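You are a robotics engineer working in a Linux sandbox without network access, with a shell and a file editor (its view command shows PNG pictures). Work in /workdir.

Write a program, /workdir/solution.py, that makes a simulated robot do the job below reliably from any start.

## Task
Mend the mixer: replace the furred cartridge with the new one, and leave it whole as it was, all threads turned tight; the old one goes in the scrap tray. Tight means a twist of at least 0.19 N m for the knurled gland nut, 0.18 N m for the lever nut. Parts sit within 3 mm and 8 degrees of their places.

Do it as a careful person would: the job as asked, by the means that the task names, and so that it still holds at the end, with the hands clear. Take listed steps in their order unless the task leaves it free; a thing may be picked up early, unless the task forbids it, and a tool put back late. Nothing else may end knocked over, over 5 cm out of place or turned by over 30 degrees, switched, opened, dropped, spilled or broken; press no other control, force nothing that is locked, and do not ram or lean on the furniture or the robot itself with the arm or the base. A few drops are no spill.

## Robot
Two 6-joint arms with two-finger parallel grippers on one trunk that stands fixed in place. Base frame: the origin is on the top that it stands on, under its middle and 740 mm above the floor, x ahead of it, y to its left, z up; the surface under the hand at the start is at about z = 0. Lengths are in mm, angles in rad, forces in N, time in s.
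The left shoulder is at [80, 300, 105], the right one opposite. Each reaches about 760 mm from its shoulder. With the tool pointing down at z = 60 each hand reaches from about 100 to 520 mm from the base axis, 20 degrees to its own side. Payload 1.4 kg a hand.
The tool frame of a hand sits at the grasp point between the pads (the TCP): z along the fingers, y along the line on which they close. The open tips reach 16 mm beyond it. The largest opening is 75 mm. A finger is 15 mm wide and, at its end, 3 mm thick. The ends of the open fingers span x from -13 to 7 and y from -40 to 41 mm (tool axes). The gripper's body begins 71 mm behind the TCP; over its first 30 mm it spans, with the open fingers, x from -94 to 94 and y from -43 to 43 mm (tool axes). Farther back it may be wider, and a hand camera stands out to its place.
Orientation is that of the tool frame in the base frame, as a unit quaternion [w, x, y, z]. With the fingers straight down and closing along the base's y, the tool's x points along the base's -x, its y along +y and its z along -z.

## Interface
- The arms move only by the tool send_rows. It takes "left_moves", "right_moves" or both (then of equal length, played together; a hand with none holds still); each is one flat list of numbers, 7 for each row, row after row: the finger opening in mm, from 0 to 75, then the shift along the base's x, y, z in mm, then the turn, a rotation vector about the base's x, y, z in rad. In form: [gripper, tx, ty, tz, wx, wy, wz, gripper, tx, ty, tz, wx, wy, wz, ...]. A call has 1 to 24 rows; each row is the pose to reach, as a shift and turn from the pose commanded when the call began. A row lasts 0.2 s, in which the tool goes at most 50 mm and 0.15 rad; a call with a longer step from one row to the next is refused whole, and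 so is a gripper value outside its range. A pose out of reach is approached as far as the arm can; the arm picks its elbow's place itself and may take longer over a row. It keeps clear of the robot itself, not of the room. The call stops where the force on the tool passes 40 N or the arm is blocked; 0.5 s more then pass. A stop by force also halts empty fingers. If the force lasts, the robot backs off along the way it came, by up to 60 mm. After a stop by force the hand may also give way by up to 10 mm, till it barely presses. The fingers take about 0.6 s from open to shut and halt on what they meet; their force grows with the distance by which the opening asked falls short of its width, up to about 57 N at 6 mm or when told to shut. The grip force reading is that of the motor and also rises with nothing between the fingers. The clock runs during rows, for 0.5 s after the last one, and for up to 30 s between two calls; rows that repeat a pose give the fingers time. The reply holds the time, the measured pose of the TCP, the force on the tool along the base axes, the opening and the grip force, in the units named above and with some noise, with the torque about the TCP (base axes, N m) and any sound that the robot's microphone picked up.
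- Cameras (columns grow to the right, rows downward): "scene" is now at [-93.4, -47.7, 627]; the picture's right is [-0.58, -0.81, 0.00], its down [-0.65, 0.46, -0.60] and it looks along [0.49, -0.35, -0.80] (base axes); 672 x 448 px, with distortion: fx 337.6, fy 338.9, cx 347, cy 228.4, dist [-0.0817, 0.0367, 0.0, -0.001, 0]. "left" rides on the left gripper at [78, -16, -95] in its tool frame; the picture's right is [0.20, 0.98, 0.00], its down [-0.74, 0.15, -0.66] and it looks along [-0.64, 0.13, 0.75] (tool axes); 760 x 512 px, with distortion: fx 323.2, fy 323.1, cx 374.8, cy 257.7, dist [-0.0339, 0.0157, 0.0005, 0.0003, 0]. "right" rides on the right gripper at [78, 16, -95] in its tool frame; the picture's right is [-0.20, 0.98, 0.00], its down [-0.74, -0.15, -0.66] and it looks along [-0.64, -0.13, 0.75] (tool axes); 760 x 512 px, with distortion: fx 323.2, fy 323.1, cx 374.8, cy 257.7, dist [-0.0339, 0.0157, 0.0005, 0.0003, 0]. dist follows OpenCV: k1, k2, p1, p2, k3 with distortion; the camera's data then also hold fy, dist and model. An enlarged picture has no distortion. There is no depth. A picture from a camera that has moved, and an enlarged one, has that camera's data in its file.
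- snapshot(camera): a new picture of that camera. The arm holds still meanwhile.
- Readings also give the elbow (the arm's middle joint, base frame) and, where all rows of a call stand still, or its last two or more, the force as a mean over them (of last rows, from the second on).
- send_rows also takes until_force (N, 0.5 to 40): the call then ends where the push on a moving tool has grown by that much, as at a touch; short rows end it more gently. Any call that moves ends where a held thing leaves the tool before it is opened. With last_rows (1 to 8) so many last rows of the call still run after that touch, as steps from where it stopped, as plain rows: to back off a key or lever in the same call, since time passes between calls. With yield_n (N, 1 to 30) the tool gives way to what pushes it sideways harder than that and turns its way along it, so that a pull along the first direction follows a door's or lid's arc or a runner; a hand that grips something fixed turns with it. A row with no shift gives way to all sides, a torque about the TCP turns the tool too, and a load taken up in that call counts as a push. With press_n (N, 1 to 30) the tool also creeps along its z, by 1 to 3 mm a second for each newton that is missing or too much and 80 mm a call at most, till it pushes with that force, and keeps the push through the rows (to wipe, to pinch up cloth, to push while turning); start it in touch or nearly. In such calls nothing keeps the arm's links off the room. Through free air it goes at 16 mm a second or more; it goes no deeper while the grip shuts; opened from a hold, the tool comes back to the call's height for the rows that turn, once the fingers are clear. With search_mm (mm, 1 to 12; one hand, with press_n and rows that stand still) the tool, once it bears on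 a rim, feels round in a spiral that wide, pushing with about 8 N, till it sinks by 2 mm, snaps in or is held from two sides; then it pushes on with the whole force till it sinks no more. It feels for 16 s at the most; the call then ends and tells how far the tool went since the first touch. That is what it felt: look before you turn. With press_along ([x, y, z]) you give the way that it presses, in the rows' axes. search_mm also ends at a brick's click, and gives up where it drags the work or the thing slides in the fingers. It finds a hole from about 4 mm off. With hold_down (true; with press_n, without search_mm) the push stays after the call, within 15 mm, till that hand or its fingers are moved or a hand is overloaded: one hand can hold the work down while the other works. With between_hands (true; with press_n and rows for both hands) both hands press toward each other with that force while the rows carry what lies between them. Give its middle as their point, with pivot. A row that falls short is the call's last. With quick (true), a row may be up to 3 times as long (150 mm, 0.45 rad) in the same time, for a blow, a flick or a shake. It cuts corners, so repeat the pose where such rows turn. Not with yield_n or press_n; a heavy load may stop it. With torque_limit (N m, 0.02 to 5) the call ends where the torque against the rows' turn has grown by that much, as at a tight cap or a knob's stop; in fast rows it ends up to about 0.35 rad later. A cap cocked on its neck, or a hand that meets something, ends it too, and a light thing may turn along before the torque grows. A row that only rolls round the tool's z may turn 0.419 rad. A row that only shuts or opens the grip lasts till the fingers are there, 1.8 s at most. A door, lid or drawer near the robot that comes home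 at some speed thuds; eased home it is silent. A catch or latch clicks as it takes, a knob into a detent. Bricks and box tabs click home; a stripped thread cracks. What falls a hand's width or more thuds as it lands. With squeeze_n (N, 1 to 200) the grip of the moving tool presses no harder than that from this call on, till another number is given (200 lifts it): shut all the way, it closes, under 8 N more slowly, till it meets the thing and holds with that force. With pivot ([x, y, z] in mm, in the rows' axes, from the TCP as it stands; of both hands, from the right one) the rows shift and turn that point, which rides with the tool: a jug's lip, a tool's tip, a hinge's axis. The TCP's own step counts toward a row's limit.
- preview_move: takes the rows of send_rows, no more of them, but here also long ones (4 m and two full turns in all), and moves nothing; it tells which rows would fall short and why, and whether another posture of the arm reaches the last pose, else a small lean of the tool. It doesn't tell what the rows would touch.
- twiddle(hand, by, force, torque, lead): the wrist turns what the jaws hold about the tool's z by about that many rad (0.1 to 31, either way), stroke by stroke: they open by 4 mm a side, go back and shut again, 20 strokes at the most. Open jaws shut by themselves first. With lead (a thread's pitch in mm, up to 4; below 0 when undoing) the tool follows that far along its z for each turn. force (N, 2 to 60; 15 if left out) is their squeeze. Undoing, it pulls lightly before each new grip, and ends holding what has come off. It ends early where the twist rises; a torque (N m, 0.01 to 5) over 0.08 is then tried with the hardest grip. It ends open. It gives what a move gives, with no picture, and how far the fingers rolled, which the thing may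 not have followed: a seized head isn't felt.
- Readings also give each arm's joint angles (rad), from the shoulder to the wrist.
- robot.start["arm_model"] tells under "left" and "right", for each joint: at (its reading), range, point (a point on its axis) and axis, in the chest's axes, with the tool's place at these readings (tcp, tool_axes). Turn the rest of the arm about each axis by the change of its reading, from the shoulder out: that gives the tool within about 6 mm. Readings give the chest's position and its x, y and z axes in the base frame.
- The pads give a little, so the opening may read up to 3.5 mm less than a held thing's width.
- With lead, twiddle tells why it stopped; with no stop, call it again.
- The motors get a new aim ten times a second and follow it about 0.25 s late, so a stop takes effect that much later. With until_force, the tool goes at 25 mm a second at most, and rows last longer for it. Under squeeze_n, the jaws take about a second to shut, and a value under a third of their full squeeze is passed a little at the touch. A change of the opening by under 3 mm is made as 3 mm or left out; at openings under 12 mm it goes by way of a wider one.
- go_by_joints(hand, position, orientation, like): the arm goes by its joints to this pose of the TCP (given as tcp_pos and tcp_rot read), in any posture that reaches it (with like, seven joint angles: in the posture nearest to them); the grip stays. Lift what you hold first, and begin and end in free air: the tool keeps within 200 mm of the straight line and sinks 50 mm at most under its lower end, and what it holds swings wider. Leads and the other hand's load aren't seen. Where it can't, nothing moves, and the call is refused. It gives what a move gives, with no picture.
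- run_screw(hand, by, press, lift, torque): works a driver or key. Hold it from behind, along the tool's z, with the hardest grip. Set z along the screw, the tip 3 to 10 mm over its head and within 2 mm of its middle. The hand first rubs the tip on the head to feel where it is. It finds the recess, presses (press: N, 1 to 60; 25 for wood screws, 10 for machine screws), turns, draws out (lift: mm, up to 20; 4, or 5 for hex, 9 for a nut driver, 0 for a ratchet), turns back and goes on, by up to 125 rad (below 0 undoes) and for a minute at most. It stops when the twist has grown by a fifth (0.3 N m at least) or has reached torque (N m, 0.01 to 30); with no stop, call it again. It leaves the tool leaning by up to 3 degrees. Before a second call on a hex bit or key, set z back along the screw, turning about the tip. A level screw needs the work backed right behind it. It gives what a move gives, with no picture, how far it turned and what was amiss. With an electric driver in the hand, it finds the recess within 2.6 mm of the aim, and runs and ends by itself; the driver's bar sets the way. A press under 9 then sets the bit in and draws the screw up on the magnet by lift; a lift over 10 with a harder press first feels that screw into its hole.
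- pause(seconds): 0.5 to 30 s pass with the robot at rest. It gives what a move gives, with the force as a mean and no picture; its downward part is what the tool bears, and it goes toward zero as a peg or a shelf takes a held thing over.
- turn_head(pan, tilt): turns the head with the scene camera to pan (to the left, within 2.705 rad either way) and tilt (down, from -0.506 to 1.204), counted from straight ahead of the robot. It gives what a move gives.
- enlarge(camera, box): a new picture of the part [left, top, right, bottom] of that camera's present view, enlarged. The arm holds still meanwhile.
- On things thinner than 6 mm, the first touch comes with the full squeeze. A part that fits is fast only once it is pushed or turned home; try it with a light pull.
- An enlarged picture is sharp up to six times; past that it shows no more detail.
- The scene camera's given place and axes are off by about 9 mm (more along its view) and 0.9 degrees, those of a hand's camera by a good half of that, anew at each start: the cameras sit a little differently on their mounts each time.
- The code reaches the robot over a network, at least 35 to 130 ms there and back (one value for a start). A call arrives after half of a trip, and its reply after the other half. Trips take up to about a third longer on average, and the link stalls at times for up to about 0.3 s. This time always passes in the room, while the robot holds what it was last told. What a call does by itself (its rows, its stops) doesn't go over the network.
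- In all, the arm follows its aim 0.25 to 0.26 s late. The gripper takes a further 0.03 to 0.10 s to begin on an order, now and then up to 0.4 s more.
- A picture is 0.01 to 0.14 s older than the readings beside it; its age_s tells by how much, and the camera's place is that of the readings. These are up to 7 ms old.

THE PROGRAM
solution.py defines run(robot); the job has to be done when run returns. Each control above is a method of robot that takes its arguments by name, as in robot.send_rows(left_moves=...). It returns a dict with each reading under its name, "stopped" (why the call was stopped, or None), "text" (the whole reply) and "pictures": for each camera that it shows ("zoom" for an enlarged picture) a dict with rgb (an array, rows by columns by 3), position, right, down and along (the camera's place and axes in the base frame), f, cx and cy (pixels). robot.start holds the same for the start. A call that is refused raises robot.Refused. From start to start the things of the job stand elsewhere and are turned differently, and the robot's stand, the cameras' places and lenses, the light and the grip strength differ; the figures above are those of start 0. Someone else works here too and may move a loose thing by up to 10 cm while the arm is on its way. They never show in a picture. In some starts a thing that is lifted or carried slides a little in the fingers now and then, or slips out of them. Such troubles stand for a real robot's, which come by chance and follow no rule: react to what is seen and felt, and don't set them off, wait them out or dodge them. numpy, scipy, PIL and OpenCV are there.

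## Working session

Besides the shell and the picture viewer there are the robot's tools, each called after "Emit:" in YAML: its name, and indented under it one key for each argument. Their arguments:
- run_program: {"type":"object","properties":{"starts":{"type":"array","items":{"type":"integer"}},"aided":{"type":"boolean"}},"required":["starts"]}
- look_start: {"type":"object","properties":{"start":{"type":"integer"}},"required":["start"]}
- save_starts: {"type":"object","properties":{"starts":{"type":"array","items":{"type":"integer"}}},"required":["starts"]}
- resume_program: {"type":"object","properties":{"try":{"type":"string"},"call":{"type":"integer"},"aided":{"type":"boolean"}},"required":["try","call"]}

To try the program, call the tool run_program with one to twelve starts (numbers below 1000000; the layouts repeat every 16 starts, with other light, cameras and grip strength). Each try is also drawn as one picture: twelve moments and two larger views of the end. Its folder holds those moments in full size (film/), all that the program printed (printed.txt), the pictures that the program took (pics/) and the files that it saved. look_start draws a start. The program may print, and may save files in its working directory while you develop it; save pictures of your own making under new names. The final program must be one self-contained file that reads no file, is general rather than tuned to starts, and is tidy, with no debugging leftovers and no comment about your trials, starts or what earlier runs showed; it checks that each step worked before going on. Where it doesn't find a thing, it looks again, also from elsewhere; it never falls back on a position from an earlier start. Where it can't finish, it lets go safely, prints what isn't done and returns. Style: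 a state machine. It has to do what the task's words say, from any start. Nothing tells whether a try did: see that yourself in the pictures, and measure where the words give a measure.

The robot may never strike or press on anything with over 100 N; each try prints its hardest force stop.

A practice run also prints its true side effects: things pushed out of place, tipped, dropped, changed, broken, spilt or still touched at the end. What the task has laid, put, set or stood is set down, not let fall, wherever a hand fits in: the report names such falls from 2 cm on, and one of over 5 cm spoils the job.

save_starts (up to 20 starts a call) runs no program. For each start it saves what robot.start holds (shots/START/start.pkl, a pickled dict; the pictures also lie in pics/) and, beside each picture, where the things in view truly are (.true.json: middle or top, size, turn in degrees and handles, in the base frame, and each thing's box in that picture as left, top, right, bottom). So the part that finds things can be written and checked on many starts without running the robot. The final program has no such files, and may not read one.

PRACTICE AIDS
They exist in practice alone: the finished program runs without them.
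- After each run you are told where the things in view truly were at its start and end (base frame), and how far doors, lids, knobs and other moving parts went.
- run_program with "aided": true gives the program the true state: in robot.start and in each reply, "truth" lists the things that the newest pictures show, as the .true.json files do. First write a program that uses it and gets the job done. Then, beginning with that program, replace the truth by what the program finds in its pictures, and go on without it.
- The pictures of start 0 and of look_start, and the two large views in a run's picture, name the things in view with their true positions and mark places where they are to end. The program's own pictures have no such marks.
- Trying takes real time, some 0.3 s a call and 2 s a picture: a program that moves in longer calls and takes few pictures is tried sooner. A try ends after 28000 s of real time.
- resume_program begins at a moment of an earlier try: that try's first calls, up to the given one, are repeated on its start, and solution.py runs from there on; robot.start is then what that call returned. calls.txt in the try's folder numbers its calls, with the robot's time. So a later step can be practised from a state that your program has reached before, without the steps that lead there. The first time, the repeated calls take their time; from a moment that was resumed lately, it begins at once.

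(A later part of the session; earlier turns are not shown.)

```bash
cd /workdir && cat src/c_things.py src/d_arm.py
```

```text
# ---------------------------------------------------------------- things and how they are found

def segment(a, b, gap):
    """Points along a line, and its direction at each."""
    count = max(int(np.linalg.norm(b - a) / gap), 1)
    return a + (b - a) * (np.arange(count)[:, None] + 0.5) / count, np.tile(b - a, (count, 1))


def outside(gaps):
    """The signed distance to a solid, from the distances to its pairs of faces."""
    return np.linalg.norm(np.maximum(gaps, 0), axis=-1) + np.minimum(gaps.max(-1), 0)


class Drum:
    """An upright cylinder, perhaps with a bevelled rim and a bore."""

    def __init__(self, radius, low, high, bevel=0.0, bore=0.0):
        self.radius, self.low, self.high, self.bevel, self.bore = radius, low, high, bevel, bore
        self.corners = drum(radius, low, high, 12)
        self.skin = np.vstack([circle(r, z, count) for z in np.linspace(low, high, int((high - low) / 25) + 2)
                               for r, count in ((radius, int(radius / 3) + 3), (radius / 2, 3))])

    def distance(self, p):
        r, z = np.hypot(p[..., 0], p[..., 1]), p[..., 2]
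        side = np.maximum(r - self.radius, self.bore - r) if self.bore else r - self.radius
        d = outside(np.stack([side, np.maximum(self.low - z, z - self.high)], -1))
        return np.maximum(d, (r - self.radius + z - self.high + self.bevel) / np.sqrt(2))

    def wires(self, eye, up, gap):
        rims = [(self.radius, self.low), (self.radius, self.high - self.bevel)]
        rims += [(self.radius - self.bevel, self.high)] * (self.bevel > 1.2)
        rims += [(self.bore, self.high)] * (self.bore > 0) + [(self.bore, self.low)] * (self.bore > self.high - self.low)
        for radius, z in rims:
            points = circle(radius, z, int(2 * np.pi * radius / gap) + 1)
            yield points, np.cross(UP, points)
        aside = np.arccos(self.radius / max(np.hypot(*eye[:2]), self.radius))
        for angle in (aside, -aside) * int(aside > 0):
            foot = turn_z(np.arctan2(eye[1], eye[0]) + angle)[:, 0] * self.radius
            yield segment(foot + UP * self.low, foot + UP * (self.high - self.bevel), gap)


class Box:
    """A box. One that mirrors its surroundings shows only the face that is up."""

    def __init__(self, xs, ys, zs, mirrors=False):
        self.corners, self.mirrors = block(xs, ys, zs), mirrors
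        self.middle, self.half = self.corners.mean(0), np.ptp(self.corners, axis=0) / 2
        self.skin = block(*(np.linspace(a, b, min(int((b - a) / 15), 5) + 2) for a, b in (xs, ys, zs)))

    def distance(self, p):
        return outside(np.abs(p - self.middle) - self.half)

    def wires(self, eye, up, gap):
        axis = np.abs(up).argmax()
        shows = (self.corners - self.middle)[:, axis] * up[axis] * self.mirrors >= 0
        for i, bit in itertools.product(range(8), (1, 2, 4)):
            if not i & bit and shows[i] and shows[i | bit]:
                yield segment(self.corners[i], self.corners[i | bit], gap)


class Dot(Box):
    """A round patch on a level face."""

    def __init__(self, x, y, z, radius):
        super().__init__((x, x), (y, y), (z, z))
        self.radius = radius

    def wires(self, eye, up, gap):
        points = circle(self.radius, 0, int(2 * np.pi * self.radius / gap) + 1)
        yield points + self.middle, np.cross(UP, points)


class Easel:
    """A sheet that stands on its lower edge, along y, and leans back toward x."""

    def __init__(self, lean, width, height):
        self.lean, self.width, self.height = lean, width, height
        self.corners = self.face((-1, 1), (0, 1))

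    def face(self, across, up):
        """Points on the sheet; both arguments are shares, from -1 to 1 and from 0 to 1."""
        return np.array([[self.lean * u, self.width * a, self.height * u] for a in across for u in up], float)

    def distance(self, p):
        front = p @ unit(vec(-self.height, 0, self.lean))
        return outside(np.stack([front, p[..., 0] - self.lean, np.abs(p[..., 1]) - self.width], -1))


class Thing:
    """A thing made of solids. marks are pairs of a colour test and points that should show that colour;
    it looks the same when turned by `period` (0 for a round thing)."""

    def __init__(self, name, solids, marks=(), period=0.0):
        self.name, self.solids, self.marks, self.period = name, solids, marks, period
        self.corners = np.vstack([solid.corners for solid in solids])
        self.pose = None

    def distance(self, points, pose=None):
        local = (pose or self.pose).inverse()(points)
        return np.min([solid.distance(local) for solid in self.solids], axis=0)

    def outline(self, view, pose, others=(), gap=1.2):
        """The edges that the view should show of the thing at this pose."""
        eye = view.pose.p
        wires = [wire for solid in self.solids for wire in solid.wires(pose.inverse()(eye), pose.R[2], gap)]
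        points, along = (np.vstack(column) for column in zip(*wires))
        world = pose(points)
        sight = world[:, None] + unit(eye - world)[:, None] * np.geomspace(0.8, 110, 22)[:, None]
        clear = self.distance(sight, pose).min(1) > -0.12
        for other in others:
            clear &= other.distance(sight).min(1) > -0.12
        return Lines(points[clear], along[clear], ANY_EDGE)

    def twins(self):
        """The turns after which the thing fits its place again; a round thing is given none."""
        return (0, np.pi) if self.period == np.pi else (0,)

    def scan(self, views, middle, radius, step, yaws=None):
        """The best place on the table by colour alone: its score (-1 to 1) and the pose."""
        extent = apart(self.corners, 0).max()
        pad = int((extent + 40) / step)
        ticks = step * np.arange(-int(radius / step) - pad, int(radius / step) + pad + 1)
        grid = np.stack(np.meshgrid(ticks + middle[0], ticks + middle[1], 0.0, indexing='ij'), -1)[:, :, 0]
        size, maps = len(ticks) - 2 * pad, {}

        def votes(test, z):
            if (test, z) not in maps:
                total = weight = np.zeros(grid.shape[:2], np.float32)
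                for view in views:
                    pixels = view.pixels(grid + UP * z)
                    shown = view.shows(pixels)
                    total, weight = total + shown * (2 * test(view.colours(pixels)) - 1), weight + shown
                maps[test, z] = (total / np.maximum(weight, 1)).astype(np.float32)
            return maps[test, z]

        best, best_yaw = np.full((size, size), -2.0, np.float32), np.zeros((size, size))
        for yaw in np.arange(0, self.period + 1e-6, 1.2 * step / extent) if yaws is None else yaws:
            shares = np.zeros((len(self.marks), size, size), np.float32)
            for share, (test, points) in zip(shares, self.marks):
                for x, y, z in points @ turn_z(yaw).T:
                    i, j = pad + round(x / step), pad + round(y / step)
                    share += votes(test, round(z))[i:i + size, j:j + size] / len(points)
            score = 0.7 * shares.mean(0) + 0.3 * shares.min(0)
            best_yaw[score > best] = yaw
            best = np.maximum(best, score)
        best = cv2.GaussianBlur(best, (0, 0), 0.7)
        k = np.unravel_index(best.argmax(), best.shape)
        return best[k], Pose(grid[pad:-pad, pad:-pad][k], turn_z(best_yaw[k]))

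    def sweep(self, view, poses, shifts, others=(), blur=0.7):
        """These poses, each moved by the shift at which its edges fit the view best; the best come first."""
        if not poses:
            return []
        width = blur * np.median([view.pixels_per_mm(pose.p) for pose in poses])
        image, reach, found = cv2.GaussianBlur(view.image, (0, 0), max(width, 0.8)), max(width, 1.0), []
        for pose in poses:
            points, normals = self.outline(view, pose, others, 3 * blur).probes(lambda p: view.pixels(pose(p)))
            if not len(points):
                continue
            pixels = view.pixels(pose(points) + shifts[:, None])
            across, along = (np.linalg.norm(view.colours(pixels + reach * n, image) - view.colours(pixels - reach * n, image), axis=2)
                             for n in (normals, normals[:, ::-1] * [1, -1]))
            merit = (view.shows(pixels) * (across - along) / (np.maximum(across, along) + 20)).mean(1)
            found.append((merit.max(), pose.moved(shifts[merit.argmax()])))
        return [pose for _, pose in sorted(found, key=lambda pair: -pair[0])] or poses

    def sight(self, view, pose, spread, reaches, others=()):
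        """Fits the thing's edges to the view, from a pose whose shift and turn have this covariance."""
        x, scale = np.zeros(6), view.pixels_per_mm(pose.p)
        for some in (reaches[:-1], reaches[-1:]):
            outline = self.outline(view, pose.moved(x), others)
            if len(outline.points) < 10:
                return Sighting(pose, 0.0)
            fit = Fit(view, lambda x, p: view.pixels(pose.moved(x)(p)), [outline], spread, some, scale, x)
            x = fit.x
        return Sighting(pose.moved(x), fit.share[0] * min(fit.shown[0] / 40, 1))

    def is_borne_out(self, view, seen):
        """Whether a sighting is of this thing: by its edges and its first colour, or by clearer edges if it has none."""
        if not self.marks:
            return seen.edges > 0.62
        test, points = self.marks[0]
        pixels = view.pixels(seen.pose(points))
        shown = view.shows(pixels)
        return seen.edges > 0.45 and test(view.colours(pixels))[shown].sum() >= 0.3 * shown.sum()


Sighting = collections.namedtuple('Sighting', 'pose edges')
THREAD = 2 * np.pi * 3


class Part(Thing):
    """A part of the mixer. Its origin is the middle of its underside, which sits at the height `seat`.

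    The fingertips take it at the height `hold`, where it is `width` wide. On its way to the seat it passes
    narrow places at the heights `gates` above the seat, and it may need a `push` to go home. A nut has a
    thread of `pitch` mm, and is `wound` so many rad onto it. On the table it lies at the pose `rest`,
    and its yaw may be off by `swing`.
    """

    def __init__(self, name, solids, marks, seat, hold, width, weight, gates, squeeze, period=0.0, pitch=0.0, push=0.0):
        super().__init__(name, solids, marks, period)
        self.seat, self.hold, self.width, self.weight = seat, hold, width, weight
        self.gates, self.squeeze, self.pitch, self.push = gates, squeeze, pitch, push
        self.height, self.opening = self.corners[:, 2].max(), min(width + 20, 75)
        self.rest, self.swing = Pose(), 0.8 if period == np.pi else 0.2
        self.wound, self.tight = THREAD, True


def cartridge(name, colour):
    solids = [Drum(17.4, 0, 40, 0.5), Box((-1.5, 1.5), (-20, 20), (9, 22)), Drum(12, 40, 60, 0.5),
              Box((-5, 5), (-5, 5), (60, 78)), Drum(2.8, 78, 89, 0.8)]
    marks = [(is_white, circle(10, 54, 8)), (colour, np.vstack([circle(15, 37, 8), circle(8, 24, 4)])), (is_mat, circle(32, 50, 6))]
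    return Part(name, solids, marks, seat=34, hold=50, width=24, weight=0.6, gates=(22, 13), squeeze=45, period=np.pi)


def ring(name, colour, radius, height, seat):
    return Part(name, [Drum(radius, 0, height, bore=13.3)], [(colour, circle((radius + 13.3) / 2, height - 1, 12))],
                seat=seat, hold=height - 1.2, width=2 * radius, weight=0.1, gates=(94 - seat,), squeeze=20)


def lever():
    solids = [Box((-15, 15), (-15, 15), (0, 16), True), Box((-71, -15), (-7.4, 7.4), (3, 16), True),
              Box((-3.3, 3.3), (-3.3, 3.3), (15, 16), True), Dot(-60.5, 3.5, 16, 2.9), Dot(-60.5, -3.5, 16, 2.9)]
    top = np.vstack([block((-10, 10), (-10, 10), (16,)), block((-66, -54, -42, -30), (-4, 4), (16,))])
    part = Part('lever', solids, [(is_not_mat, top)],
                seat=100, hold=7.5, width=30, weight=0.6, gates=(23, 14), squeeze=60, period=2 * np.pi, push=20)
    part.rest = Pose().swung(vec(0, -0.052, 0), vec(-15, 0, 0))
    return part


def mixer_parts():
    """The parts from the bottom up, and then the new cartridge."""
    return [
        cartridge('furred cartridge', is_not_mat),
        ring('white ring', is_white, 17.5, 8, 74),
        Part('gland nut', [Drum(25, 0, 37, 1.5, 13)], [(is_brass, circle(19, 37, 12))],
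             seat=48, hold=20, width=50, weight=1.0, gates=(34, 12), squeeze=60, pitch=1.5),
        ring('red ring', is_red, 16.8, 9, 85),
        Part('chrome sleeve', [Drum(28.5, 0, 58, 3.0, 8.5)], [], seat=40, hold=38, width=56.8, weight=0.8, gates=(45, 18), squeeze=40),
        lever(),
        Part('lever nut', [Drum(12.9, 0, 16, 3.2)], [(is_dark, circle(8, 12, 8))],
             seat=116, hold=8.3, width=25.5, weight=0.1, gates=(7,), squeeze=60, pitch=1.0),
        cartridge('new cartridge', is_blue)]


def mixer_body():
    solids = [Box((-60, 60), (-95, 95), (0, 10)), Box((-11, 11), (-78, 78), (10, 32)), Drum(25, 10, 38), Drum(21, 38, 56, bore=18.3)]
    marks = [(is_wood, block((-52, -34, 34, 52), (-86, -66, -44, 44, 66, 86), (10,))),
             (is_mat, np.vstack([block((-70, 70), (-85, -55, 55, 85), (5,)), block((-45, 0, 45), (-105, 105), (5,))]))]
    return Thing('mixer', solids, marks, np.pi)


def scrap_tray():
    rim = np.vstack([block((-52, 52), (-52, -20, 20, 52), (18,)), block((-20, 20), (-52, 52), (18,))])
    round_it = np.vstack([block((-75, 75), (-45, 0, 45), (14,)), block((-45, 0, 45), (-75, 75), (14,))])
    return Thing('scrap tray', [Box((-60, 60), (-60, 60), (0, 25))], [(is_red, rim), (is_mat, round_it)], np.pi / 2)


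def bottle():
    return Thing('bottle', [Drum(33, 0, 104)], [(is_orange, drum(16, 12, 80, 6))])


def leaflet():
    sheet, along, levels = Easel(139, 210, 265), np.linspace(-0.95, 0.95, 9), (0.1, 0.3, 0.5, 0.7, 0.9)
    inside = np.vstack([sheet.face(along, (0.05, 0.3, 0.87)), sheet.face((-0.95, 0.95), levels)])
    marks = [(is_white, inside), (is_mat, sheet.face(along, (-0.05, 1.06))), (is_not_white, sheet.face((-1.07, 1.07), levels))]
    return Thing('leaflet', [sheet, Box((0, 193), (-210, 210), (0, 4))], marks, 2 * np.pi)


# ---------------------------------------------------------------- the arms

class Trouble(Exception):
    """A step did not work."""


class Link:
    """The robot, with its refusals turned into Trouble."""

    def __init__(self, robot):
        self.robot, self.start = robot, robot.start

    def call(self, name, **arguments):
        try:
            return getattr(self.robot, name)(**arguments)
        except self.robot.Refused as refusal:
            raise Trouble(f'{name} was refused: {refusal}')


class Eye:
    """One camera: takes pictures, whole or enlarged, and balances their colours."""

    def __init__(self, link, name):
        self.link, self.name = link, name
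        self.first = View(link.start['pictures'][name])
        self.gain = self.first.balance(np.ones(3, np.float32))

    def take(self, pose=None, points=None, margin=12.0, most=4.0):
        """A picture from the camera at this pose, enlarged up to `most` times around the points if given."""
        picture, whole = None, self.first.size
        if points is not None:
            pixels = np.clip(self.first.pixels(points, pose), 0, whole)
            size = whole * max(((np.ptp(pixels, axis=0) + 2 * margin) / whole).max(), 1 / most)
            if size[0] < 0.8 * whole[0]:
                corner = np.clip((pixels.min(0) + pixels.max(0) - size) / 2, 0, whole - size)
                box = np.r_[corner, corner + size].round().tolist()
                picture = self.link.call('enlarge', camera=self.name, box=box)['pictures']['zoom']
        view = View(picture or self.link.call('snapshot', camera=self.name)['pictures'][self.name])
        self.gain = view.balance(self.gain)
        return view


class Arm:
    """One arm. It learns from its camera where the hand truly is, and leads its joints through their friction.

    `error` holds the six joints' offsets, the shift of the arm's foot, the camera's shift and turn on its
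    mount, and the six joints' present play; `spread` is its covariance. `aim` is what the motors were last told.
    """

    PLAY = vec(3.0, 1.5, 1.5, 2.5, 2.5, 2.5) * 1e-3
    FRICTION = vec(7, 6.7, 15.3, 6.5, 9.4, 8) * 1e-3
    PULSE_NOISE = vec(1.2, 1.8, 1.8, 1.2, 1.2, 2.0) * 1e-3
    STIFFNESS = vec(80, 80, 80, 5, 5, 5)
    LAG_ROWS = vec(0, 0, 0, 1.1, 1.1, 1.0)

    def __init__(self, link, hand):
        self.link, self.hand = link, hand
        self.eye = Eye(link, hand)
        self.read(link.start)
        self.told_mount = forward(hand, self.q).inverse() @ self.eye.first.pose
        self.error = np.zeros(21)
        self.spread = np.diag(np.r_[[0.03] * 6, 12, 12, 1.5, [7] * 3, [0.011] * 3, self.PLAY] ** 2)
        self.breakaway = np.array([vec(4, 5, 5, 8, 7, 4), vec(4, 3, 4, 8, 7, 4)]) * 1e-3
        self.aim, self.seen_at, self.sense = self.q, self.q, np.zeros(6)
        self.opening, self.burden, self.adrift = 75.0, 0.0, False

    # Where the hand is.

    def read(self, reply):
        got = {name: np.array(reply[f'{self.hand}_{name}'], float)
               for name in ('joint angles', 'tcp_pos', 'tcp_rot', 'force', 'wrist_torque', 'gripper_width')}
        self.q = got['joint angles'][[0, 1, 3, 4, 5, 6]]
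        self.refine(Pose(got['tcp_pos'], from_quaternion(got['tcp_rot'])), 0.5, 0.01)
        self.force, self.torque, self.width = got['force'], got['wrist_torque'], float(got['gripper_width'])

    def refine(self, tool, share, most):
        solved = inverse(self.hand, tool)
        if solved is not None and np.abs(solved - self.q).max() < most:
            self.q = self.q + share * (solved - self.q)

    def pose(self, q=None, error=None):
        """Where the tool truly is."""
        e = self.error if error is None else error
        return forward(self.hand, (self.q if q is None else q) + e[:6] + e[15:]).moved(e[6:9])

    def pinch(self):
        return self.pose()(PINCH)

    def mount(self, error=None):
        return nominal_mount(self.hand).moved((self.error if error is None else error)[9:15])

    def camera(self, error=None):
        return self.pose(None, error) @ self.mount(error)

    def balls(self, q=None, opening=None):
        found = balls(self.hand, (self.q if q is None else q) + self.error[:6], self.width if opening is None else opening)
        return found + np.r_[self.error[6:9], 0]

    def solve(self, pose):
        q = inverse(self.hand, pose.moved(-self.error[6:9]))
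        return None if q is None else q - self.error[:6] - self.error[15:]

    def reach(self, pose):
        q = self.solve(pose)
        if joint_room(q) < 0.01:
            raise Trouble('a pose is out of reach')
        return q

    def azimuth(self, point):
        way = point - arm_base(self.hand)
        return np.arctan2(way[1], way[0])

    # What its camera teaches.

    def look(self, points=None, **how):
        """A picture with the camera's true pose, and with the fingers blanked out."""
        view = self.eye.take(self.camera(), points, **how)
        self.refine(view.pose @ self.told_mount.inverse(), 1.0, 0.1)
        view.pose = self.camera()
        for corners in finger_corners(self.width):
            view.cover(self.pose()(corners), 0.8)
        return view

    def learn(self, measure, target, weight, floor, most=50.0):
        """Kalman update from a measured pose, if that is credible; measure(error) predicts it, and weight is its information."""
        noise = np.linalg.inv(weight + np.diag([1e-4] * 3 + [1.0] * 3)) + np.diag(np.repeat(floor, 3) ** 2)
        error = self.error
        for _ in range(3):
            miss, slope = jacobian(lambda e: measure(e).minus(target), error)
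            surprise, trust = miss - slope @ (error - self.error), np.linalg.inv(slope @ self.spread @ slope.T + noise)
            gain = self.spread @ slope.T @ trust
            error = self.error - gain @ surprise
        print('chi %.1f' % (surprise @ trust @ surprise), end=' ')
        if surprise @ trust @ surprise > most:
            return False
        keep = np.eye(21) - gain @ slope
        self.error, self.spread = error, keep @ self.spread @ keep.T + gain @ noise @ gain.T
        return True

    def see_fingers(self):
        """Finds how the camera sits on its mount from the outline of the open fingers."""
        view, mount = self.eye.take(), self.mount()
        fit = Fit(view, lambda x, p: view.pixels(p, mount.moved(x)), finger_outline(self.width), np.diag([15] * 3 + [0.025] * 3) ** 2,
                  (16, 12, 8, 4, 2, 1, 0.6), 2.6)
        return fit.share.mean() > 0.75 and self.learn(self.mount, mount.moved(fit.x), 4 * fit.weight, (0.15, 0.001))

    def loosen_play(self):
        """A joint that has moved may have taken up its play anew."""
        fresh = np.clip(np.abs(self.q - self.seen_at) / 0.01, 0.3, 1)
        keep = np.r_[np.ones(15), np.sqrt(1 - fresh ** 2)]
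        self.error = self.error * keep
        self.spread = self.spread * np.outer(keep, keep) + np.diag(np.r_[np.zeros(15), fresh * self.PLAY] ** 2)
        self.seen_at = self.q

    def see_board(self, view, board):
        """Corrects the hand's place, and the view's, from the board in it."""
        self.loosen_play()
        camera = self.camera()
        slope = jacobian(lambda e: self.camera(e).minus(camera), self.error)[1]
        spread = slope @ self.spread @ slope.T + np.diag([0.3] * 3 + [0.001] * 3) ** 2

        def fitted(shapes, reaches, start=None):
            return Fit(view, lambda x, p: view.pixels(board(p), camera.moved(x)), shapes, 4 * spread, reaches,
                       view.pixels_per_mm(board.p), start)

        fits = [fitted(BOARD_SHAPES, FINE)]
        if fits[0].share[0] < 0.8:
            for shift in square_of_shifts(50 if spread[0, 0] > 100 else 0, 25):
                rough = fitted(BOARD_SHAPES[:1] + BOARD_SHAPES[5:], COARSE, np.r_[shift, 0, 0, 0])
                fits.append(fitted(BOARD_SHAPES, FINE, rough.x))
        fit = max(fits, key=lambda tried: tried.count.sum())
        print('board', len(fits), fit.count.sum(), '%.2f' % fit.share[0], end=' ')
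        if fit.count.sum() < 40 or fit.share[0] < 0.5:
            return False
        alone = np.linalg.solve(fit.weight + 1e-3 * np.linalg.inv(spread), np.linalg.solve(fit.spread, fit.x))
        learnt = self.learn(self.camera, camera.moved(alone), fit.weight, (0.05, 0.0003))
        view.pose = self.camera()
        return learnt

    def see_point(self, view, seems, point):
        """Corrects the hand's place, and the view's, from a known point that seems to lie elsewhere."""
        relative, ray = view.pose.inverse() @ Pose(seems), unit(seems - view.pose.p)
        weight = np.kron(np.diag([1, 0]), np.eye(3) - 0.97 * np.outer(ray, ray)) / 0.3 ** 2
        self.learn(lambda e: self.camera(e) @ relative, Pose(point), weight, (0.2, 0.0003), 12.0)
        view.pose = self.camera()

    # How it moves.

    def slope(self, q):
        """How the pinch shifts and turns with each joint."""
        here = self.pose(q) @ Pose(PINCH)
        return jacobian(lambda x: (self.pose(x) @ Pose(PINCH)).minus(here), q, 1e-6)[1]

    def flex(self, q, push=0.0, twist=0.0):
        """How far the aim must lie beyond q to bear the burden, to push upward (N) and to twist about the vertical (N m)."""
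        if not (push or twist or self.burden):
            return np.zeros(6)
        slope = self.slope(q)
        return (slope[2] * (push + self.burden) / 1000 + slope[5] * twist) / self.STIFFNESS

    def friction(self, q):
        """How far each joint trails its aim; the shoulder's friction grows with its load."""
        return self.FRICTION + vec(0, abs(0.0153 * np.sin(q[1]) + 0.0084), 0, 0, 0, 0)

    def send(self, aims, quick=False, **options):
        """Sends joint aims as rows, with more between them where a step would be too long."""
        rows, last = [], self.aim
        for aim in np.clip(aims, JOINT_MIN + 0.006, JOINT_MAX - 0.006):
            gap = forward(self.hand, aim).minus(forward(self.hand, last))
            count = int(max(np.linalg.norm(gap[:3]) / 46, np.linalg.norm(gap[3:]) / 0.14) / (3 if quick else 1)) + 1
            rows += [last + (aim - last) * (i + 1) / count for i in range(count)]
            last = aim
        for i in range(0, len(rows), 24):
            start, some = forward(self.hand, self.aim), rows[i:i + 24]
            moves = np.concatenate([np.r_[self.opening, forward(self.hand, q).minus(start)] for q in some]).tolist()
            reply = self.link.call('send_rows', **{f'{self.hand}_moves': moves}, **options, **({'quick': True} if quick else {}))
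            self.read(reply)
            self.aim = some[-1]
            if reply['stopped'] or 'out of reach' in reply['text']:
                self.aim, self.sense, self.adrift = self.q, np.zeros(6), True
                raise Trouble(reply['stopped'] or 'the arm fell short of a pose')

    def resume_aim(self):
        """Makes the commanded pose known again, in free air, after a stop has left it adrift."""
        q, pose = self.q, forward(self.hand, self.q)
        self.aim, self.sense = q, np.zeros(6)
        self.read(self.link.call('go_by_joints', hand=self.hand, position=pose.p.tolist(), orientation=to_quaternion(pose.R),
                                 like=np.insert(q, 2, 0).tolist()))
        self.adrift = False

    def follow(self, path, stride=30.0, swing=0.1, push=0.0, twist=0.0):
        """Leads the joints along a path in eased stretches, each aimed ahead by its friction and its lag.

        A row goes at most `stride` mm and `swing` rad."""
        path = np.array([self.q, *path])
        poses = [forward(self.hand, q) for q in path]
        gaps = np.array([b.minus(a) for a, b in zip(poses, poses[1:])])
        costs = np.max([np.linalg.norm(gaps[:, :3], axis=1) / stride, np.linalg.norm(gaps[:, 3:], axis=1) / swing,
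                        np.abs(np.diff(path, axis=0)).max(1) / swing], axis=0)
        marks = np.r_[0, np.cumsum(costs + 1e-9)]
        stretches = int(marks[-1] / 19) + 1
        count = int(marks[-1] / stretches + 2.5)
        ease = np.minimum(np.minimum(np.arange(count) + 1, count - np.arange(count)), 3)
        for stretch in range(stretches):
            along = (stretch + np.r_[0, np.cumsum(ease) / ease.sum(), 1]) * marks[-1] / stretches
            qs, aims = np.stack([np.interp(along, marks, column) for column in path.T], 1), []
            for before, q, after in zip(qs, qs[1:], [*qs[2:], qs[-1]]):
                self.sense = np.where(np.abs(q - before) > 2e-4, np.sign(q - before), self.sense)
                aims.append(q + self.flex(q, push, twist) + self.sense * self.friction(q) + self.LAG_ROWS * (after - before) / 2)
            self.send(aims, quick=swing > 0.12)

    def check_arrival(self, goal):
        miss = self.pose().minus(goal)
        if np.linalg.norm(miss[:3]) > 14 or np.linalg.norm(miss[3:]) > 0.12:
            raise Trouble('something holds the hand back')

    def slide(self, goal, stride=12.0, start=None, **how):
        """Moves the tool along a straight line."""
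        start = start or self.pose()
        way = goal.minus(start)
        count = int(max(np.linalg.norm(way[:3]) / 10, np.linalg.norm(way[3:]) / 0.1)) + 1
        self.follow([self.reach(start.moved(way * (i + 1) / count)) for i in range(count)], stride, **how)

    def rise(self, height, stride=12.0, **how):
        self.slide(self.pose().raised(height), stride, **how)

    def settle(self, goal, within=0.5, rounds=6):
        """Nudges the tool to within so many mm of a pose. Each pulse is a little off, so few joints are pulsed."""
        slope, scale = self.slope(self.reach(goal)), vec(1, 1, 0.4, 40, 40, 25)
        slope, joints = slope * scale[:, None], np.arange(6)
        scatter = (np.linalg.norm(slope, axis=0) * self.PULSE_NOISE) ** 2
        for _ in range(rounds):
            miss = (goal @ Pose(PINCH)).minus(self.pose() @ Pose(PINCH)) * scale
            if np.linalg.norm(miss) < within:
                return
            tries = []
            for used in itertools.product((0, 1), repeat=6):
                step = np.linalg.pinv(slope * used) @ miss * used
                tries.append((np.sum((miss - slope @ step) ** 2) + scatter @ used, step))
            step = min(tries, key=lambda pair: pair[0])[1]
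            if not step.any():
                return
            target, sense, side = self.q + step, np.sign(step), (step > 0).astype(int)
            rest = target + self.flex(target)
            self.send([rest + sense * (self.friction(target) + self.breakaway[side, joints])] * 2 + [rest])
            self.sense = np.zeros(6)
            self.breakaway[side, joints] += np.clip(0.4 * (target - self.q) * sense, -0.003, 0.003)
            self.breakaway = np.clip(self.breakaway, -0.003, 0.016)

    def bear(self, push=0.0, twist=0.0, rows=2):
        """Stays where it is and pushes upward and twists so hard; with neither it comes to rest without strain."""
        self.sense = np.zeros(6)
        self.send([self.q + self.flex(self.q, push, twist)] * rows)

    def grip(self, opening, squeeze=None):
        self.opening = float(min(opening, 75))
        self.send([self.aim], **({'squeeze_n': squeeze} if squeeze else {}))
        return self.width

    def is_empty(self):
        """Whether the fingers, told to shut, have nothing between them."""
        return self.width < 3.5
```

```bash
cd /workdir && cat src/e_room.py src/f_sight.py src/g_bench.py
```

```text
# ---------------------------------------------------------------- keeping clear

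class Balls:
    def __init__(self, rows):
        self.rows, self.corners = rows, rows[:, :3]

    def distance(self, p):
        return (np.linalg.norm(p[..., None, :] - self.corners, axis=-1) - self.rows[:, 3]).min(-1)


def fixture(name, *solids, at=(0, 0, 0)):
    thing = Thing(name, solids)
    thing.pose = Pose(at)
    return thing


class Room:
    """What stands on the table, and ways for an arm between it."""

    MARGIN = 18.0

    def __init__(self):
        self.table = fixture('table', Box((-2000, 2000), (-2000, 2000), (-100, -8)))
        self.post = fixture('post', Drum(50, 0, 700))
        self.things = [self.table, self.post]
        self.things += [fixture('foot', Drum(60, 0, 130), Box((-42, 42), (-105, 105), (0, 8)), at=arm_base(hand)) for hand in SIDE]

    def standing(self, but=()):
        return [thing for thing in self.things if thing.pose and thing not in but]

    def gaps(self, arm, qs, opening, load=None, but=()):
        """The room between each thing and each ball of the arm and its load, at each of these joint angles."""
        rows = np.array([arm.balls(q, opening) for q in qs])
        if load:
            part, grip = load
            skin = np.vstack([solid.skin for solid in part.solids])
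            rows = np.concatenate([rows, [np.c_[(arm.pose(q) @ grip)(skin), np.full(len(skin), 2)] for q in qs]], axis=1)
        rows = np.delete(rows, SHOULDER_BALLS, axis=1)
        return np.array([thing.distance(rows[..., :3]) - rows[..., 3] for thing in self.standing(but)])

    def clearance(self, arm, tools, opening, but=(), room=0.05, load=None):
        """The least gap at these poses of the tool; far below 0 if one is out of reach."""
        qs = [arm.solve(tool) for tool in tools]
        if min(joint_room(q) for q in qs) < room:
            return -1000.0
        return self.gaps(arm, qs, opening, load, [self.table, *but]).min()

    @staticmethod
    def lifts(arm, q):
        """Poses above this one, leaning back as far as the arm needs to get there."""
        tool = arm.pose(q)
        across = turn_z(arm.azimuth(tool.p))[:, 1]
        for rise in (30, 70, 120, 180):
            leaning = (arm.solve(tool.swung(-lean * across, tool(PINCH)).raised(rise)) for lean in np.arange(0, 0.7, 0.1))
            yield from [lifted for lifted in leaning if joint_room(lifted) > 0.03][:1]

    def route(self, arm, goal, opening, load=None):
        """Joint angles that lead to these in straight stretches and keep the arm's distance from things."""
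        ends = self.gaps(arm, [arm.q, goal], opening, load).min(1, keepdims=True)
        nodes = [*self.lifts(arm, arm.q), *self.lifts(arm, goal)]
        for share in np.linspace(-0.25, 1.25, 7):
            yaw = -SIDE[arm.hand] * (arm.q + share * (goal - arm.q))[0]
            for out, height, pitch in ((235, 190, -0.25), (330, 200, -0.3), (250, 260, -0.5)):
                nodes.append(arm.solve(hand_at(arm_base(arm.hand) + turn_z(yaw) @ vec(out, 0, height), yaw, pitch)))
        nodes, chance = [q for q in nodes if joint_room(q) > 0.03], np.random.default_rng(0)
        for slack, more in (1.5, 0), (3.0, 60), (6.0, 60), (12.0, 60):
            least = np.minimum(ends, self.MARGIN) - slack
            nodes += [nodes[i] + chance.normal(0, (0.2, 0.12, 0.12, 0.12, 0.12, 0.4)) for i in chance.integers(len(nodes), size=more)]
            free = [q for q in nodes if joint_room(q) > 0.03 and (self.gaps(arm, [q], opening, load) >= least).all()]
            way = shortest_way([arm.q, goal, *free], lambda q: np.r_[forward(arm.hand, q).p, 80 * q],
                               lambda qs: (self.gaps(arm, qs, opening, load) >= least).all())
            if way:
                return way
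        raise Trouble('there is no free way for the arm')


def shortest_way(nodes, place, is_free):
    """The nodes after the first on the shortest free way to the second; None if there is no way."""
    places = np.array([place(node) for node in nodes])
    lengths = np.linalg.norm(places[:, None] - places, axis=2)
    reached, queue = set(), [(0.0, 0.0, [0])]
    while queue:
        _, cost, way = heapq.heappop(queue)
        *before, last = way
        if last in reached:
            continue
        if before and not is_free(np.linspace(nodes[before[-1]], nodes[last], int(lengths[before[-1], last] / 14) + 3)):
            continue
        if last == 1:
            return [nodes[i] for i in way[1:]]
        reached.add(last)
        for i in set(range(len(nodes))) - reached:
            total = cost + lengths[last, i] + 20
            heapq.heappush(queue, (total + lengths[i, 1], total, way + [i]))
    return None


# ---------------------------------------------------------------- looking about

CELL = 6.0           # spacing of the map of the table


def doubt(shift, lean, yaw, axes=np.eye(3)):
    """The covariance of a pose, from the doubt of its shifts along these axes, its lean and its yaw."""
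    turned = np.kron(np.eye(2), axes)
    return turned @ np.diag(np.r_[shift, np.broadcast_to(lean, 2), yaw] ** 2) @ turned.T


def square_of_shifts(reach, step):
    ticks = np.arange(-reach, reach + step / 2, step)
    return block(ticks, ticks, (0,))


def distinct(poses, gap):
    """These poses without the ones that lie near an earlier one."""
    kept = []
    for pose in poses:
        kept += [pose] * all(apart(pose.p, other.p) > gap for other in kept)
    return kept


def spacing(mask):
    """How far each of the table's cells is from the nearest one outside the mask."""
    return CELL * cv2.distanceTransform(mask.astype(np.uint8), cv2.DIST_L2, 5)


def cover_balls(view, rows, margin):
    for row in rows:
        if (row[:3] - view.pose.p) @ view.pose.R[:, 2] > row[3]:
            view.cover(row[None, :3], row[3] + margin)


def board_in_scene(view, mixer):
    """The pose of the mixer's board, with its hot end on the left; None if the view doesn't show it."""
    score, pose = mixer.scan([view], vec(300, 0), 520, 5.0)
    if score < 0.55:
        return None
    ends = view.colours(view.pixels(pose(block((-3, 3), (-74, -70, -66, 66, 70, 74), (24,))))).reshape(2, 2, 3, 3).mean((0, 2))
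    warmth = ends[:, 0] - ends[:, 2]
    return pose if warmth[1] > warmth[0] else pose @ Pose(R=turn_z(np.pi))


def sharpen_board(view, pose):
    def project(x, points):
        return view.pixels(pose.moved(vec(x[0], x[1], 0, 0, 0, x[2]))(points))

    x = Fit(view, project, BOARD_SHAPES[:1], np.diag([10, 10, 0.1]) ** 2, (12, 8, 5, 3), view.pixels_per_mm(pose.p)).x
    return pose.moved(vec(x[0], x[1], 0, 0, 0, x[2]))


def ribs_lie_crosswise(view, pose):
    """Whether the shading of the side that faces the camera shows a cartridge to be a quarter turn from this pose."""
    eye, across = pose.inverse()(view.pose.p), np.linspace(-1, 1, 25)
    quarter = round(np.arctan2(eye[1], eye[0]) / (np.pi / 2))
    angles = quarter * np.pi / 2 + 0.24 * across
    strip = np.stack(np.broadcast_arrays(18.2 * np.cos(angles), 18.2 * np.sin(angles), np.arange(7.0, 21)[:, None]), -1)
    pixels = view.pixels(pose(strip))
    colours = view.colours(pixels)
    if (view.shows(pixels) & (colours[..., 2] > 1.15 * colours[..., 0])).mean() < 0.9:
        return False
    shade = gaussian_filter1d(np.log(colours + 20).mean(0), 1, axis=0, mode='nearest')
    relief = shade - np.vander(across, 3) @ np.polyfit(across, shade, 2)
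    print('ribs %.3f' % np.sqrt(np.mean(relief ** 2)), quarter)
    return (np.sqrt(np.mean(relief ** 2)) > 0.02) != quarter % 2


def standing(view, thing, pose, others, reach=8.0, swing=0.25):
    """Fits a thing that stands about at this pose; swing is the doubt of its yaw."""
    yaws = np.arange(-swing, swing + 0.01, 0.06) if thing.period > np.pi else [0]
    starts = thing.sweep(view, [pose @ Pose(R=turn_z(yaw)) for yaw in yaws], square_of_shifts(reach, 1.2), others)[:3]
    if thing.period == np.pi:
        pose = thing.sight(view, starts[0], doubt((2, 2, 2), 0.01, 0.001), (2, 1, 0.6), others).pose
        yaws = np.arange(-min(swing, 0.8), min(swing, 0.8), 0.05)
        starts = thing.sweep(view, [pose @ Pose(R=turn_z(yaw)) for yaw in yaws], np.zeros((1, 3)), others, 0.35)[:1]
    spread = doubt((2, 2, 2), 0.01, 0.05 if thing.period else 0.001)
    seen = [thing.sight(view, start, spread, (2, 1.2, 0.7, 0.5), others) for start in starts + [pose]]
    return max(seen[:-1] if thing.period == np.pi else seen, key=lambda sighting: sighting.edges)


def upright(pose):
    return Pose(pose.p, turn_z(pose.yaw))


# ---------------------------------------------------------------- what is known, and what follows from it

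TOP = 123.0          # height of the cartridge's stud when it is seated
SAFE = 95.0          # height at which the hand passes over loose parts
PITCHES = (-0.2, -0.3, -0.1, -0.4, -0.5, -0.6, -0.75, -0.9)
ROLLS = np.arange(-1.8, 1.81, 0.2)


def best_option(options, clearance, enough=22.0):
    """The merit and the choice of the best pair of a cost and a choice; merit is clearance less cost."""
    best = (-1000.0, None)
    for cost, choice in sorted(options, key=lambda option: option[0]):
        if enough - cost <= best[0]:
            break
        gap = clearance(choice)
        if gap > 2 and min(gap, enough) - cost > best[0]:
            best = (min(gap, enough) - cost, choice)
    return best


class Bench:
    """Where things are, and the choice of poses for the working arm.

    `stack` lists the parts on the mixer from the bottom up, and `wanted` those that it is to end with.
    `grip` is the pose of the held part in the tool's frame. `free` tells for each of the table's `cells`
    how far it lies inside the bare mat.
    """

    def __init__(self, robot):
        self.link = Link(robot)
        self.arms = [Arm(self.link, hand) for hand in SIDE]
        self.mixer, self.tray, self.leaflet, self.bottle = mixer_body(), scrap_tray(), leaflet(), bottle()
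        self.parts = mixer_parts()
        *self.stack, self.new = self.parts
        self.old, self.wanted = self.stack[0], [self.new, *self.stack[1:]]
        self.room = Room()
        self.room.things += [self.mixer, self.tray, self.leaflet, self.bottle, *self.parts]
        self.arm = self.held = self.grip = self.cells = self.free = None

    def held_pose(self):
        return self.arm.pose() @ self.grip

    def load(self):
        return self.held and (self.held, self.grip)

    def span(self):
        return self.arm.width if self.held else 75

    def near(self, part, radius=130):
        """The other parts round a part, and the mixer's body if it is there."""
        return [thing for thing in [self.mixer, *self.parts]
                if thing is not part and thing.pose and apart(thing.pose.p, part.pose.p) < radius]

    def seat(self, part):
        """Where a part belongs; what goes on the spindle goes where the spindle is."""
        board = self.mixer.pose
        if part is self.new or part.pitch > 1 or self.new not in self.stack:
            return board.raised(part.seat)
        axis = self.new.pose([0, 0, part.seat - self.new.seat])
        return Pose([*axis[:2], part.seat], turn_z(board.yaw + part.period / (2 * np.pi) * wrap(self.new.pose.yaw - board.yaw, np.pi)))

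    def floor_under(self, point):
        """The point below this one on the table or on the mixer's board."""
        on_board = self.mixer.solids[0].distance(self.mixer.pose.inverse()(point) * [1, 1, 0] + 5 * UP) < 0
        return point * [1, 1, 0] + 10 * on_board * UP

    def tray_places(self):
        middle = self.tray.pose.p * [1, 1, 0] + 4 * UP
        return [Pose(middle + self.tray.pose.R @ shift) for shift in [np.zeros(3), *block((-18, 18), (-18, 18), (0,))]]

    def clear_height(self, part):
        """How far a part rises from its seat to be clear of what is left of the mixer."""
        return 10 + (56 if part in (self.old, self.new) else TOP) - part.seat

    def hover_height(self, part):
        return max(part.pose.p[2] + part.height, TOP * (part in self.stack)) + 16

    def facing(self, part, tool=None):
        """The yaw of the hand, within half a turn of the line between the arm's foot and a part."""
        ahead = self.arm.azimuth(part.pose.p)
        return ahead + wrap(heading(tool or self.arm.pose()) - ahead)

    def awkwardness(self, arm):
        base = arm_base(arm.hand)
        cost = abs(apart(self.mixer.pose.p, base) - 330)
        cost += sum(0.5 * max(apart(thing.pose.p, base) - 480, 0) for thing in (self.tray, self.new) if thing.pose)
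        return cost + (100 if self.leaflet.pose and self.leaflet.distance(base) < 200 else 0)

    def is_free(self, tool):
        away = apart(tool.p, arm_base(self.arm.hand)) > 175
        return away and self.room.clearance(self.arm, [tool], self.span(), load=self.load()) > 15

    def vantage(self, point, height, extent, roll=0.0):
        """A free pose from which the hand's camera sees the table so far round this point, or as much as it can."""
        yaw, best = self.arm.azimuth(point) + roll, max(extent - 65 + 0.23 * height, 0)
        tools = (hand_at(point * [1, 1, 0] + turn_z(yaw) @ vec(-back, 0, height), yaw, pitch)
                 for back in best + vec(0, -25, 35, -50, 80, -75, 140, 210) for pitch in (-0.2, -0.3, -0.45))
        return next(filter(self.is_free, tools), None)

    def lookout(self, aside):
        """A free pose high above the table, turned so far from the mixer toward the arm's own side."""
        yaw = self.arm.azimuth(self.mixer.pose.p) + SIDE[self.arm.hand] * aside
        tools = (hand_at(arm_base(self.arm.hand) + turn_z(yaw) @ vec(out, 0, height), yaw, pitch)
                 for out, height, pitch in ((215, 190, -0.22), (215, 190, -0.35), (235, 220, -0.5)))
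        return next(filter(self.is_free, tools), None)

    def choose_hand(self, part, places, grip, but):
        """The merit of the best way to set a part, held so, at one of these places, and the part's pose then.

        On the mixer a round part is turned as it was, if the hand can do that."""
        on_mixer = self.mixer in but
        rises = (0, max(self.clear_height(part), TOP + 16 - part.seat - part.hold)) if on_mixer else (0, 45, SAFE)
        facing, options = heading(grip.inverse()), []
        for index, place in enumerate(places):
            ahead = self.arm.azimuth(place.p)
            exact = on_mixer and not part.pitch
            yaws = [(0, place.yaw + yaw) for yaw in part.twins()] * exact
            yaws += [(6 * exact, yaw) for yaw in ahead + ROLLS - facing] * (not (exact and part.period))
            options += [(cost + 4 * abs(wrap(yaw + facing - ahead)) + 3 * (index > 0), Pose(place.p, turn_z(yaw))) for cost, yaw in yaws]

        def clearance(pose):
            tool = pose @ grip.inverse()
            return self.room.clearance(self.arm, [tool.raised(rise) for rise in rises], part.opening, [part, *but], 0.03)

        return best_option(options, clearance)

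    def place_for(self, places, but):
        pose = self.choose_hand(self.held, places, self.grip, but)[1]
        if not pose:
            raise Trouble(f'the {self.held.name}, as it is held, cannot be brought to its place')
        return pose

    def choose_grasp(self, part, places=()):
        """The yaw and pitch for taking a part so that it can be lifted clear and, if possible, set at one of these places."""
        on_mixer = part in self.stack
        but = [self.mixer, *self.stack] if on_mixer else [part]
        rise = max(self.clear_height(part) * on_mixer, self.hover_height(part) - part.pose.p[2] - part.hold, 30)
        pinch = part.pose(UP * part.hold)
        ahead = self.arm.azimuth(pinch)
        rolls = wrap(part.pose.yaw - ahead + vec(0, np.pi)) if part.period > np.pi else ROLLS
        lean = self.turning_pitch(part) if part.pitch and on_mixer else PITCHES[0]
        options = [(4 * abs(roll) + 25 * abs(pitch - lean), (ahead + roll, pitch)) for roll in rolls for pitch in PITCHES]

        def clearance(grasp):
            tool = hand_at(pinch, *grasp)
            here = self.room.clearance(self.arm, [tool, tool.raised(rise)], part.opening, but)
            if here < 0 or not places:
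                return here
            there = [self.tray] if part is self.old else [self.mixer, *self.stack]
            return min(here, self.choose_hand(part, places, tool.inverse() @ part.pose, there)[0] + 3)

        grasp = best_option(options, clearance)[1]
        if not (grasp or places):
            raise Trouble(f'the hand cannot get at the {part.name}')
        return grasp or self.choose_grasp(part)

    def arc(self, nut, pitch, yaw):
        """The range of yaws round this one in which the hand can turn a nut."""
        pinch, ends = self.mixer.pose(UP * (nut.seat + nut.hold)), [yaw, yaw]

        def is_free(yaw):
            tools = [hand_at(pinch + UP * dz, yaw, pitch) for dz in (-1, 5)]
            return self.room.clearance(self.arm, tools, nut.opening, [self.mixer, *self.stack], 0.08) > 15

        for i, step in enumerate((-0.1, 0.1)):
            while abs(ends[i] - self.arm.azimuth(pinch)) < 2.5 and is_free(ends[i] + step):
                ends[i] += step
        return ends

    def turning_pitch(self, nut):
        """The pitch of the hand that gives long strokes at a nut."""
        ahead = self.arm.azimuth(self.mixer.pose.p)
        return max((-0.2, -0.3, -0.4), key=lambda pitch: np.ptp(self.arc(nut, pitch, ahead)) + 3 * pitch)

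    def parking_place(self, part):
        """A free place on the mat, near the mixer and well apart from everything else."""
        cells, free = self.cells[::2, ::2].reshape(-1, 3), self.free[::2, ::2].ravel()
        middle = part.corners.mean(0) * [1, 1, 0] * (part.period > np.pi)
        radius, out = apart(part.corners, middle).max(), apart(cells, arm_base(self.arm.hand))
        gap = np.min([thing.distance(cells + 8 * UP) - 25 * (thing in (self.new, self.bottle, self.room.post))
                      for thing in self.room.standing([self.room.table])], axis=0) - radius
        cost = apart(cells, self.mixer.pose.p) + 4 * np.maximum(55 - gap, 0)
        cost += 2 * np.maximum(np.abs(out - 320) - 55, 0) + 4 * np.maximum(130 - cells[:, 0], 0)
        usable = np.flatnonzero((free > radius + 14) & (gap > 22) & (out > 190) & (out < 460))
        for index in usable[np.argsort(cost[usable])][:400:2]:
            yaw = self.arm.azimuth(cells[index]) - heading(self.grip.inverse())
            merit, pose = self.choose_hand(part, [Pose(cells[index] - turn_z(yaw) @ middle)], self.grip, [])
            if merit > 12:
                return pose
        raise Trouble(f'there is no place for the {part.name}')
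```

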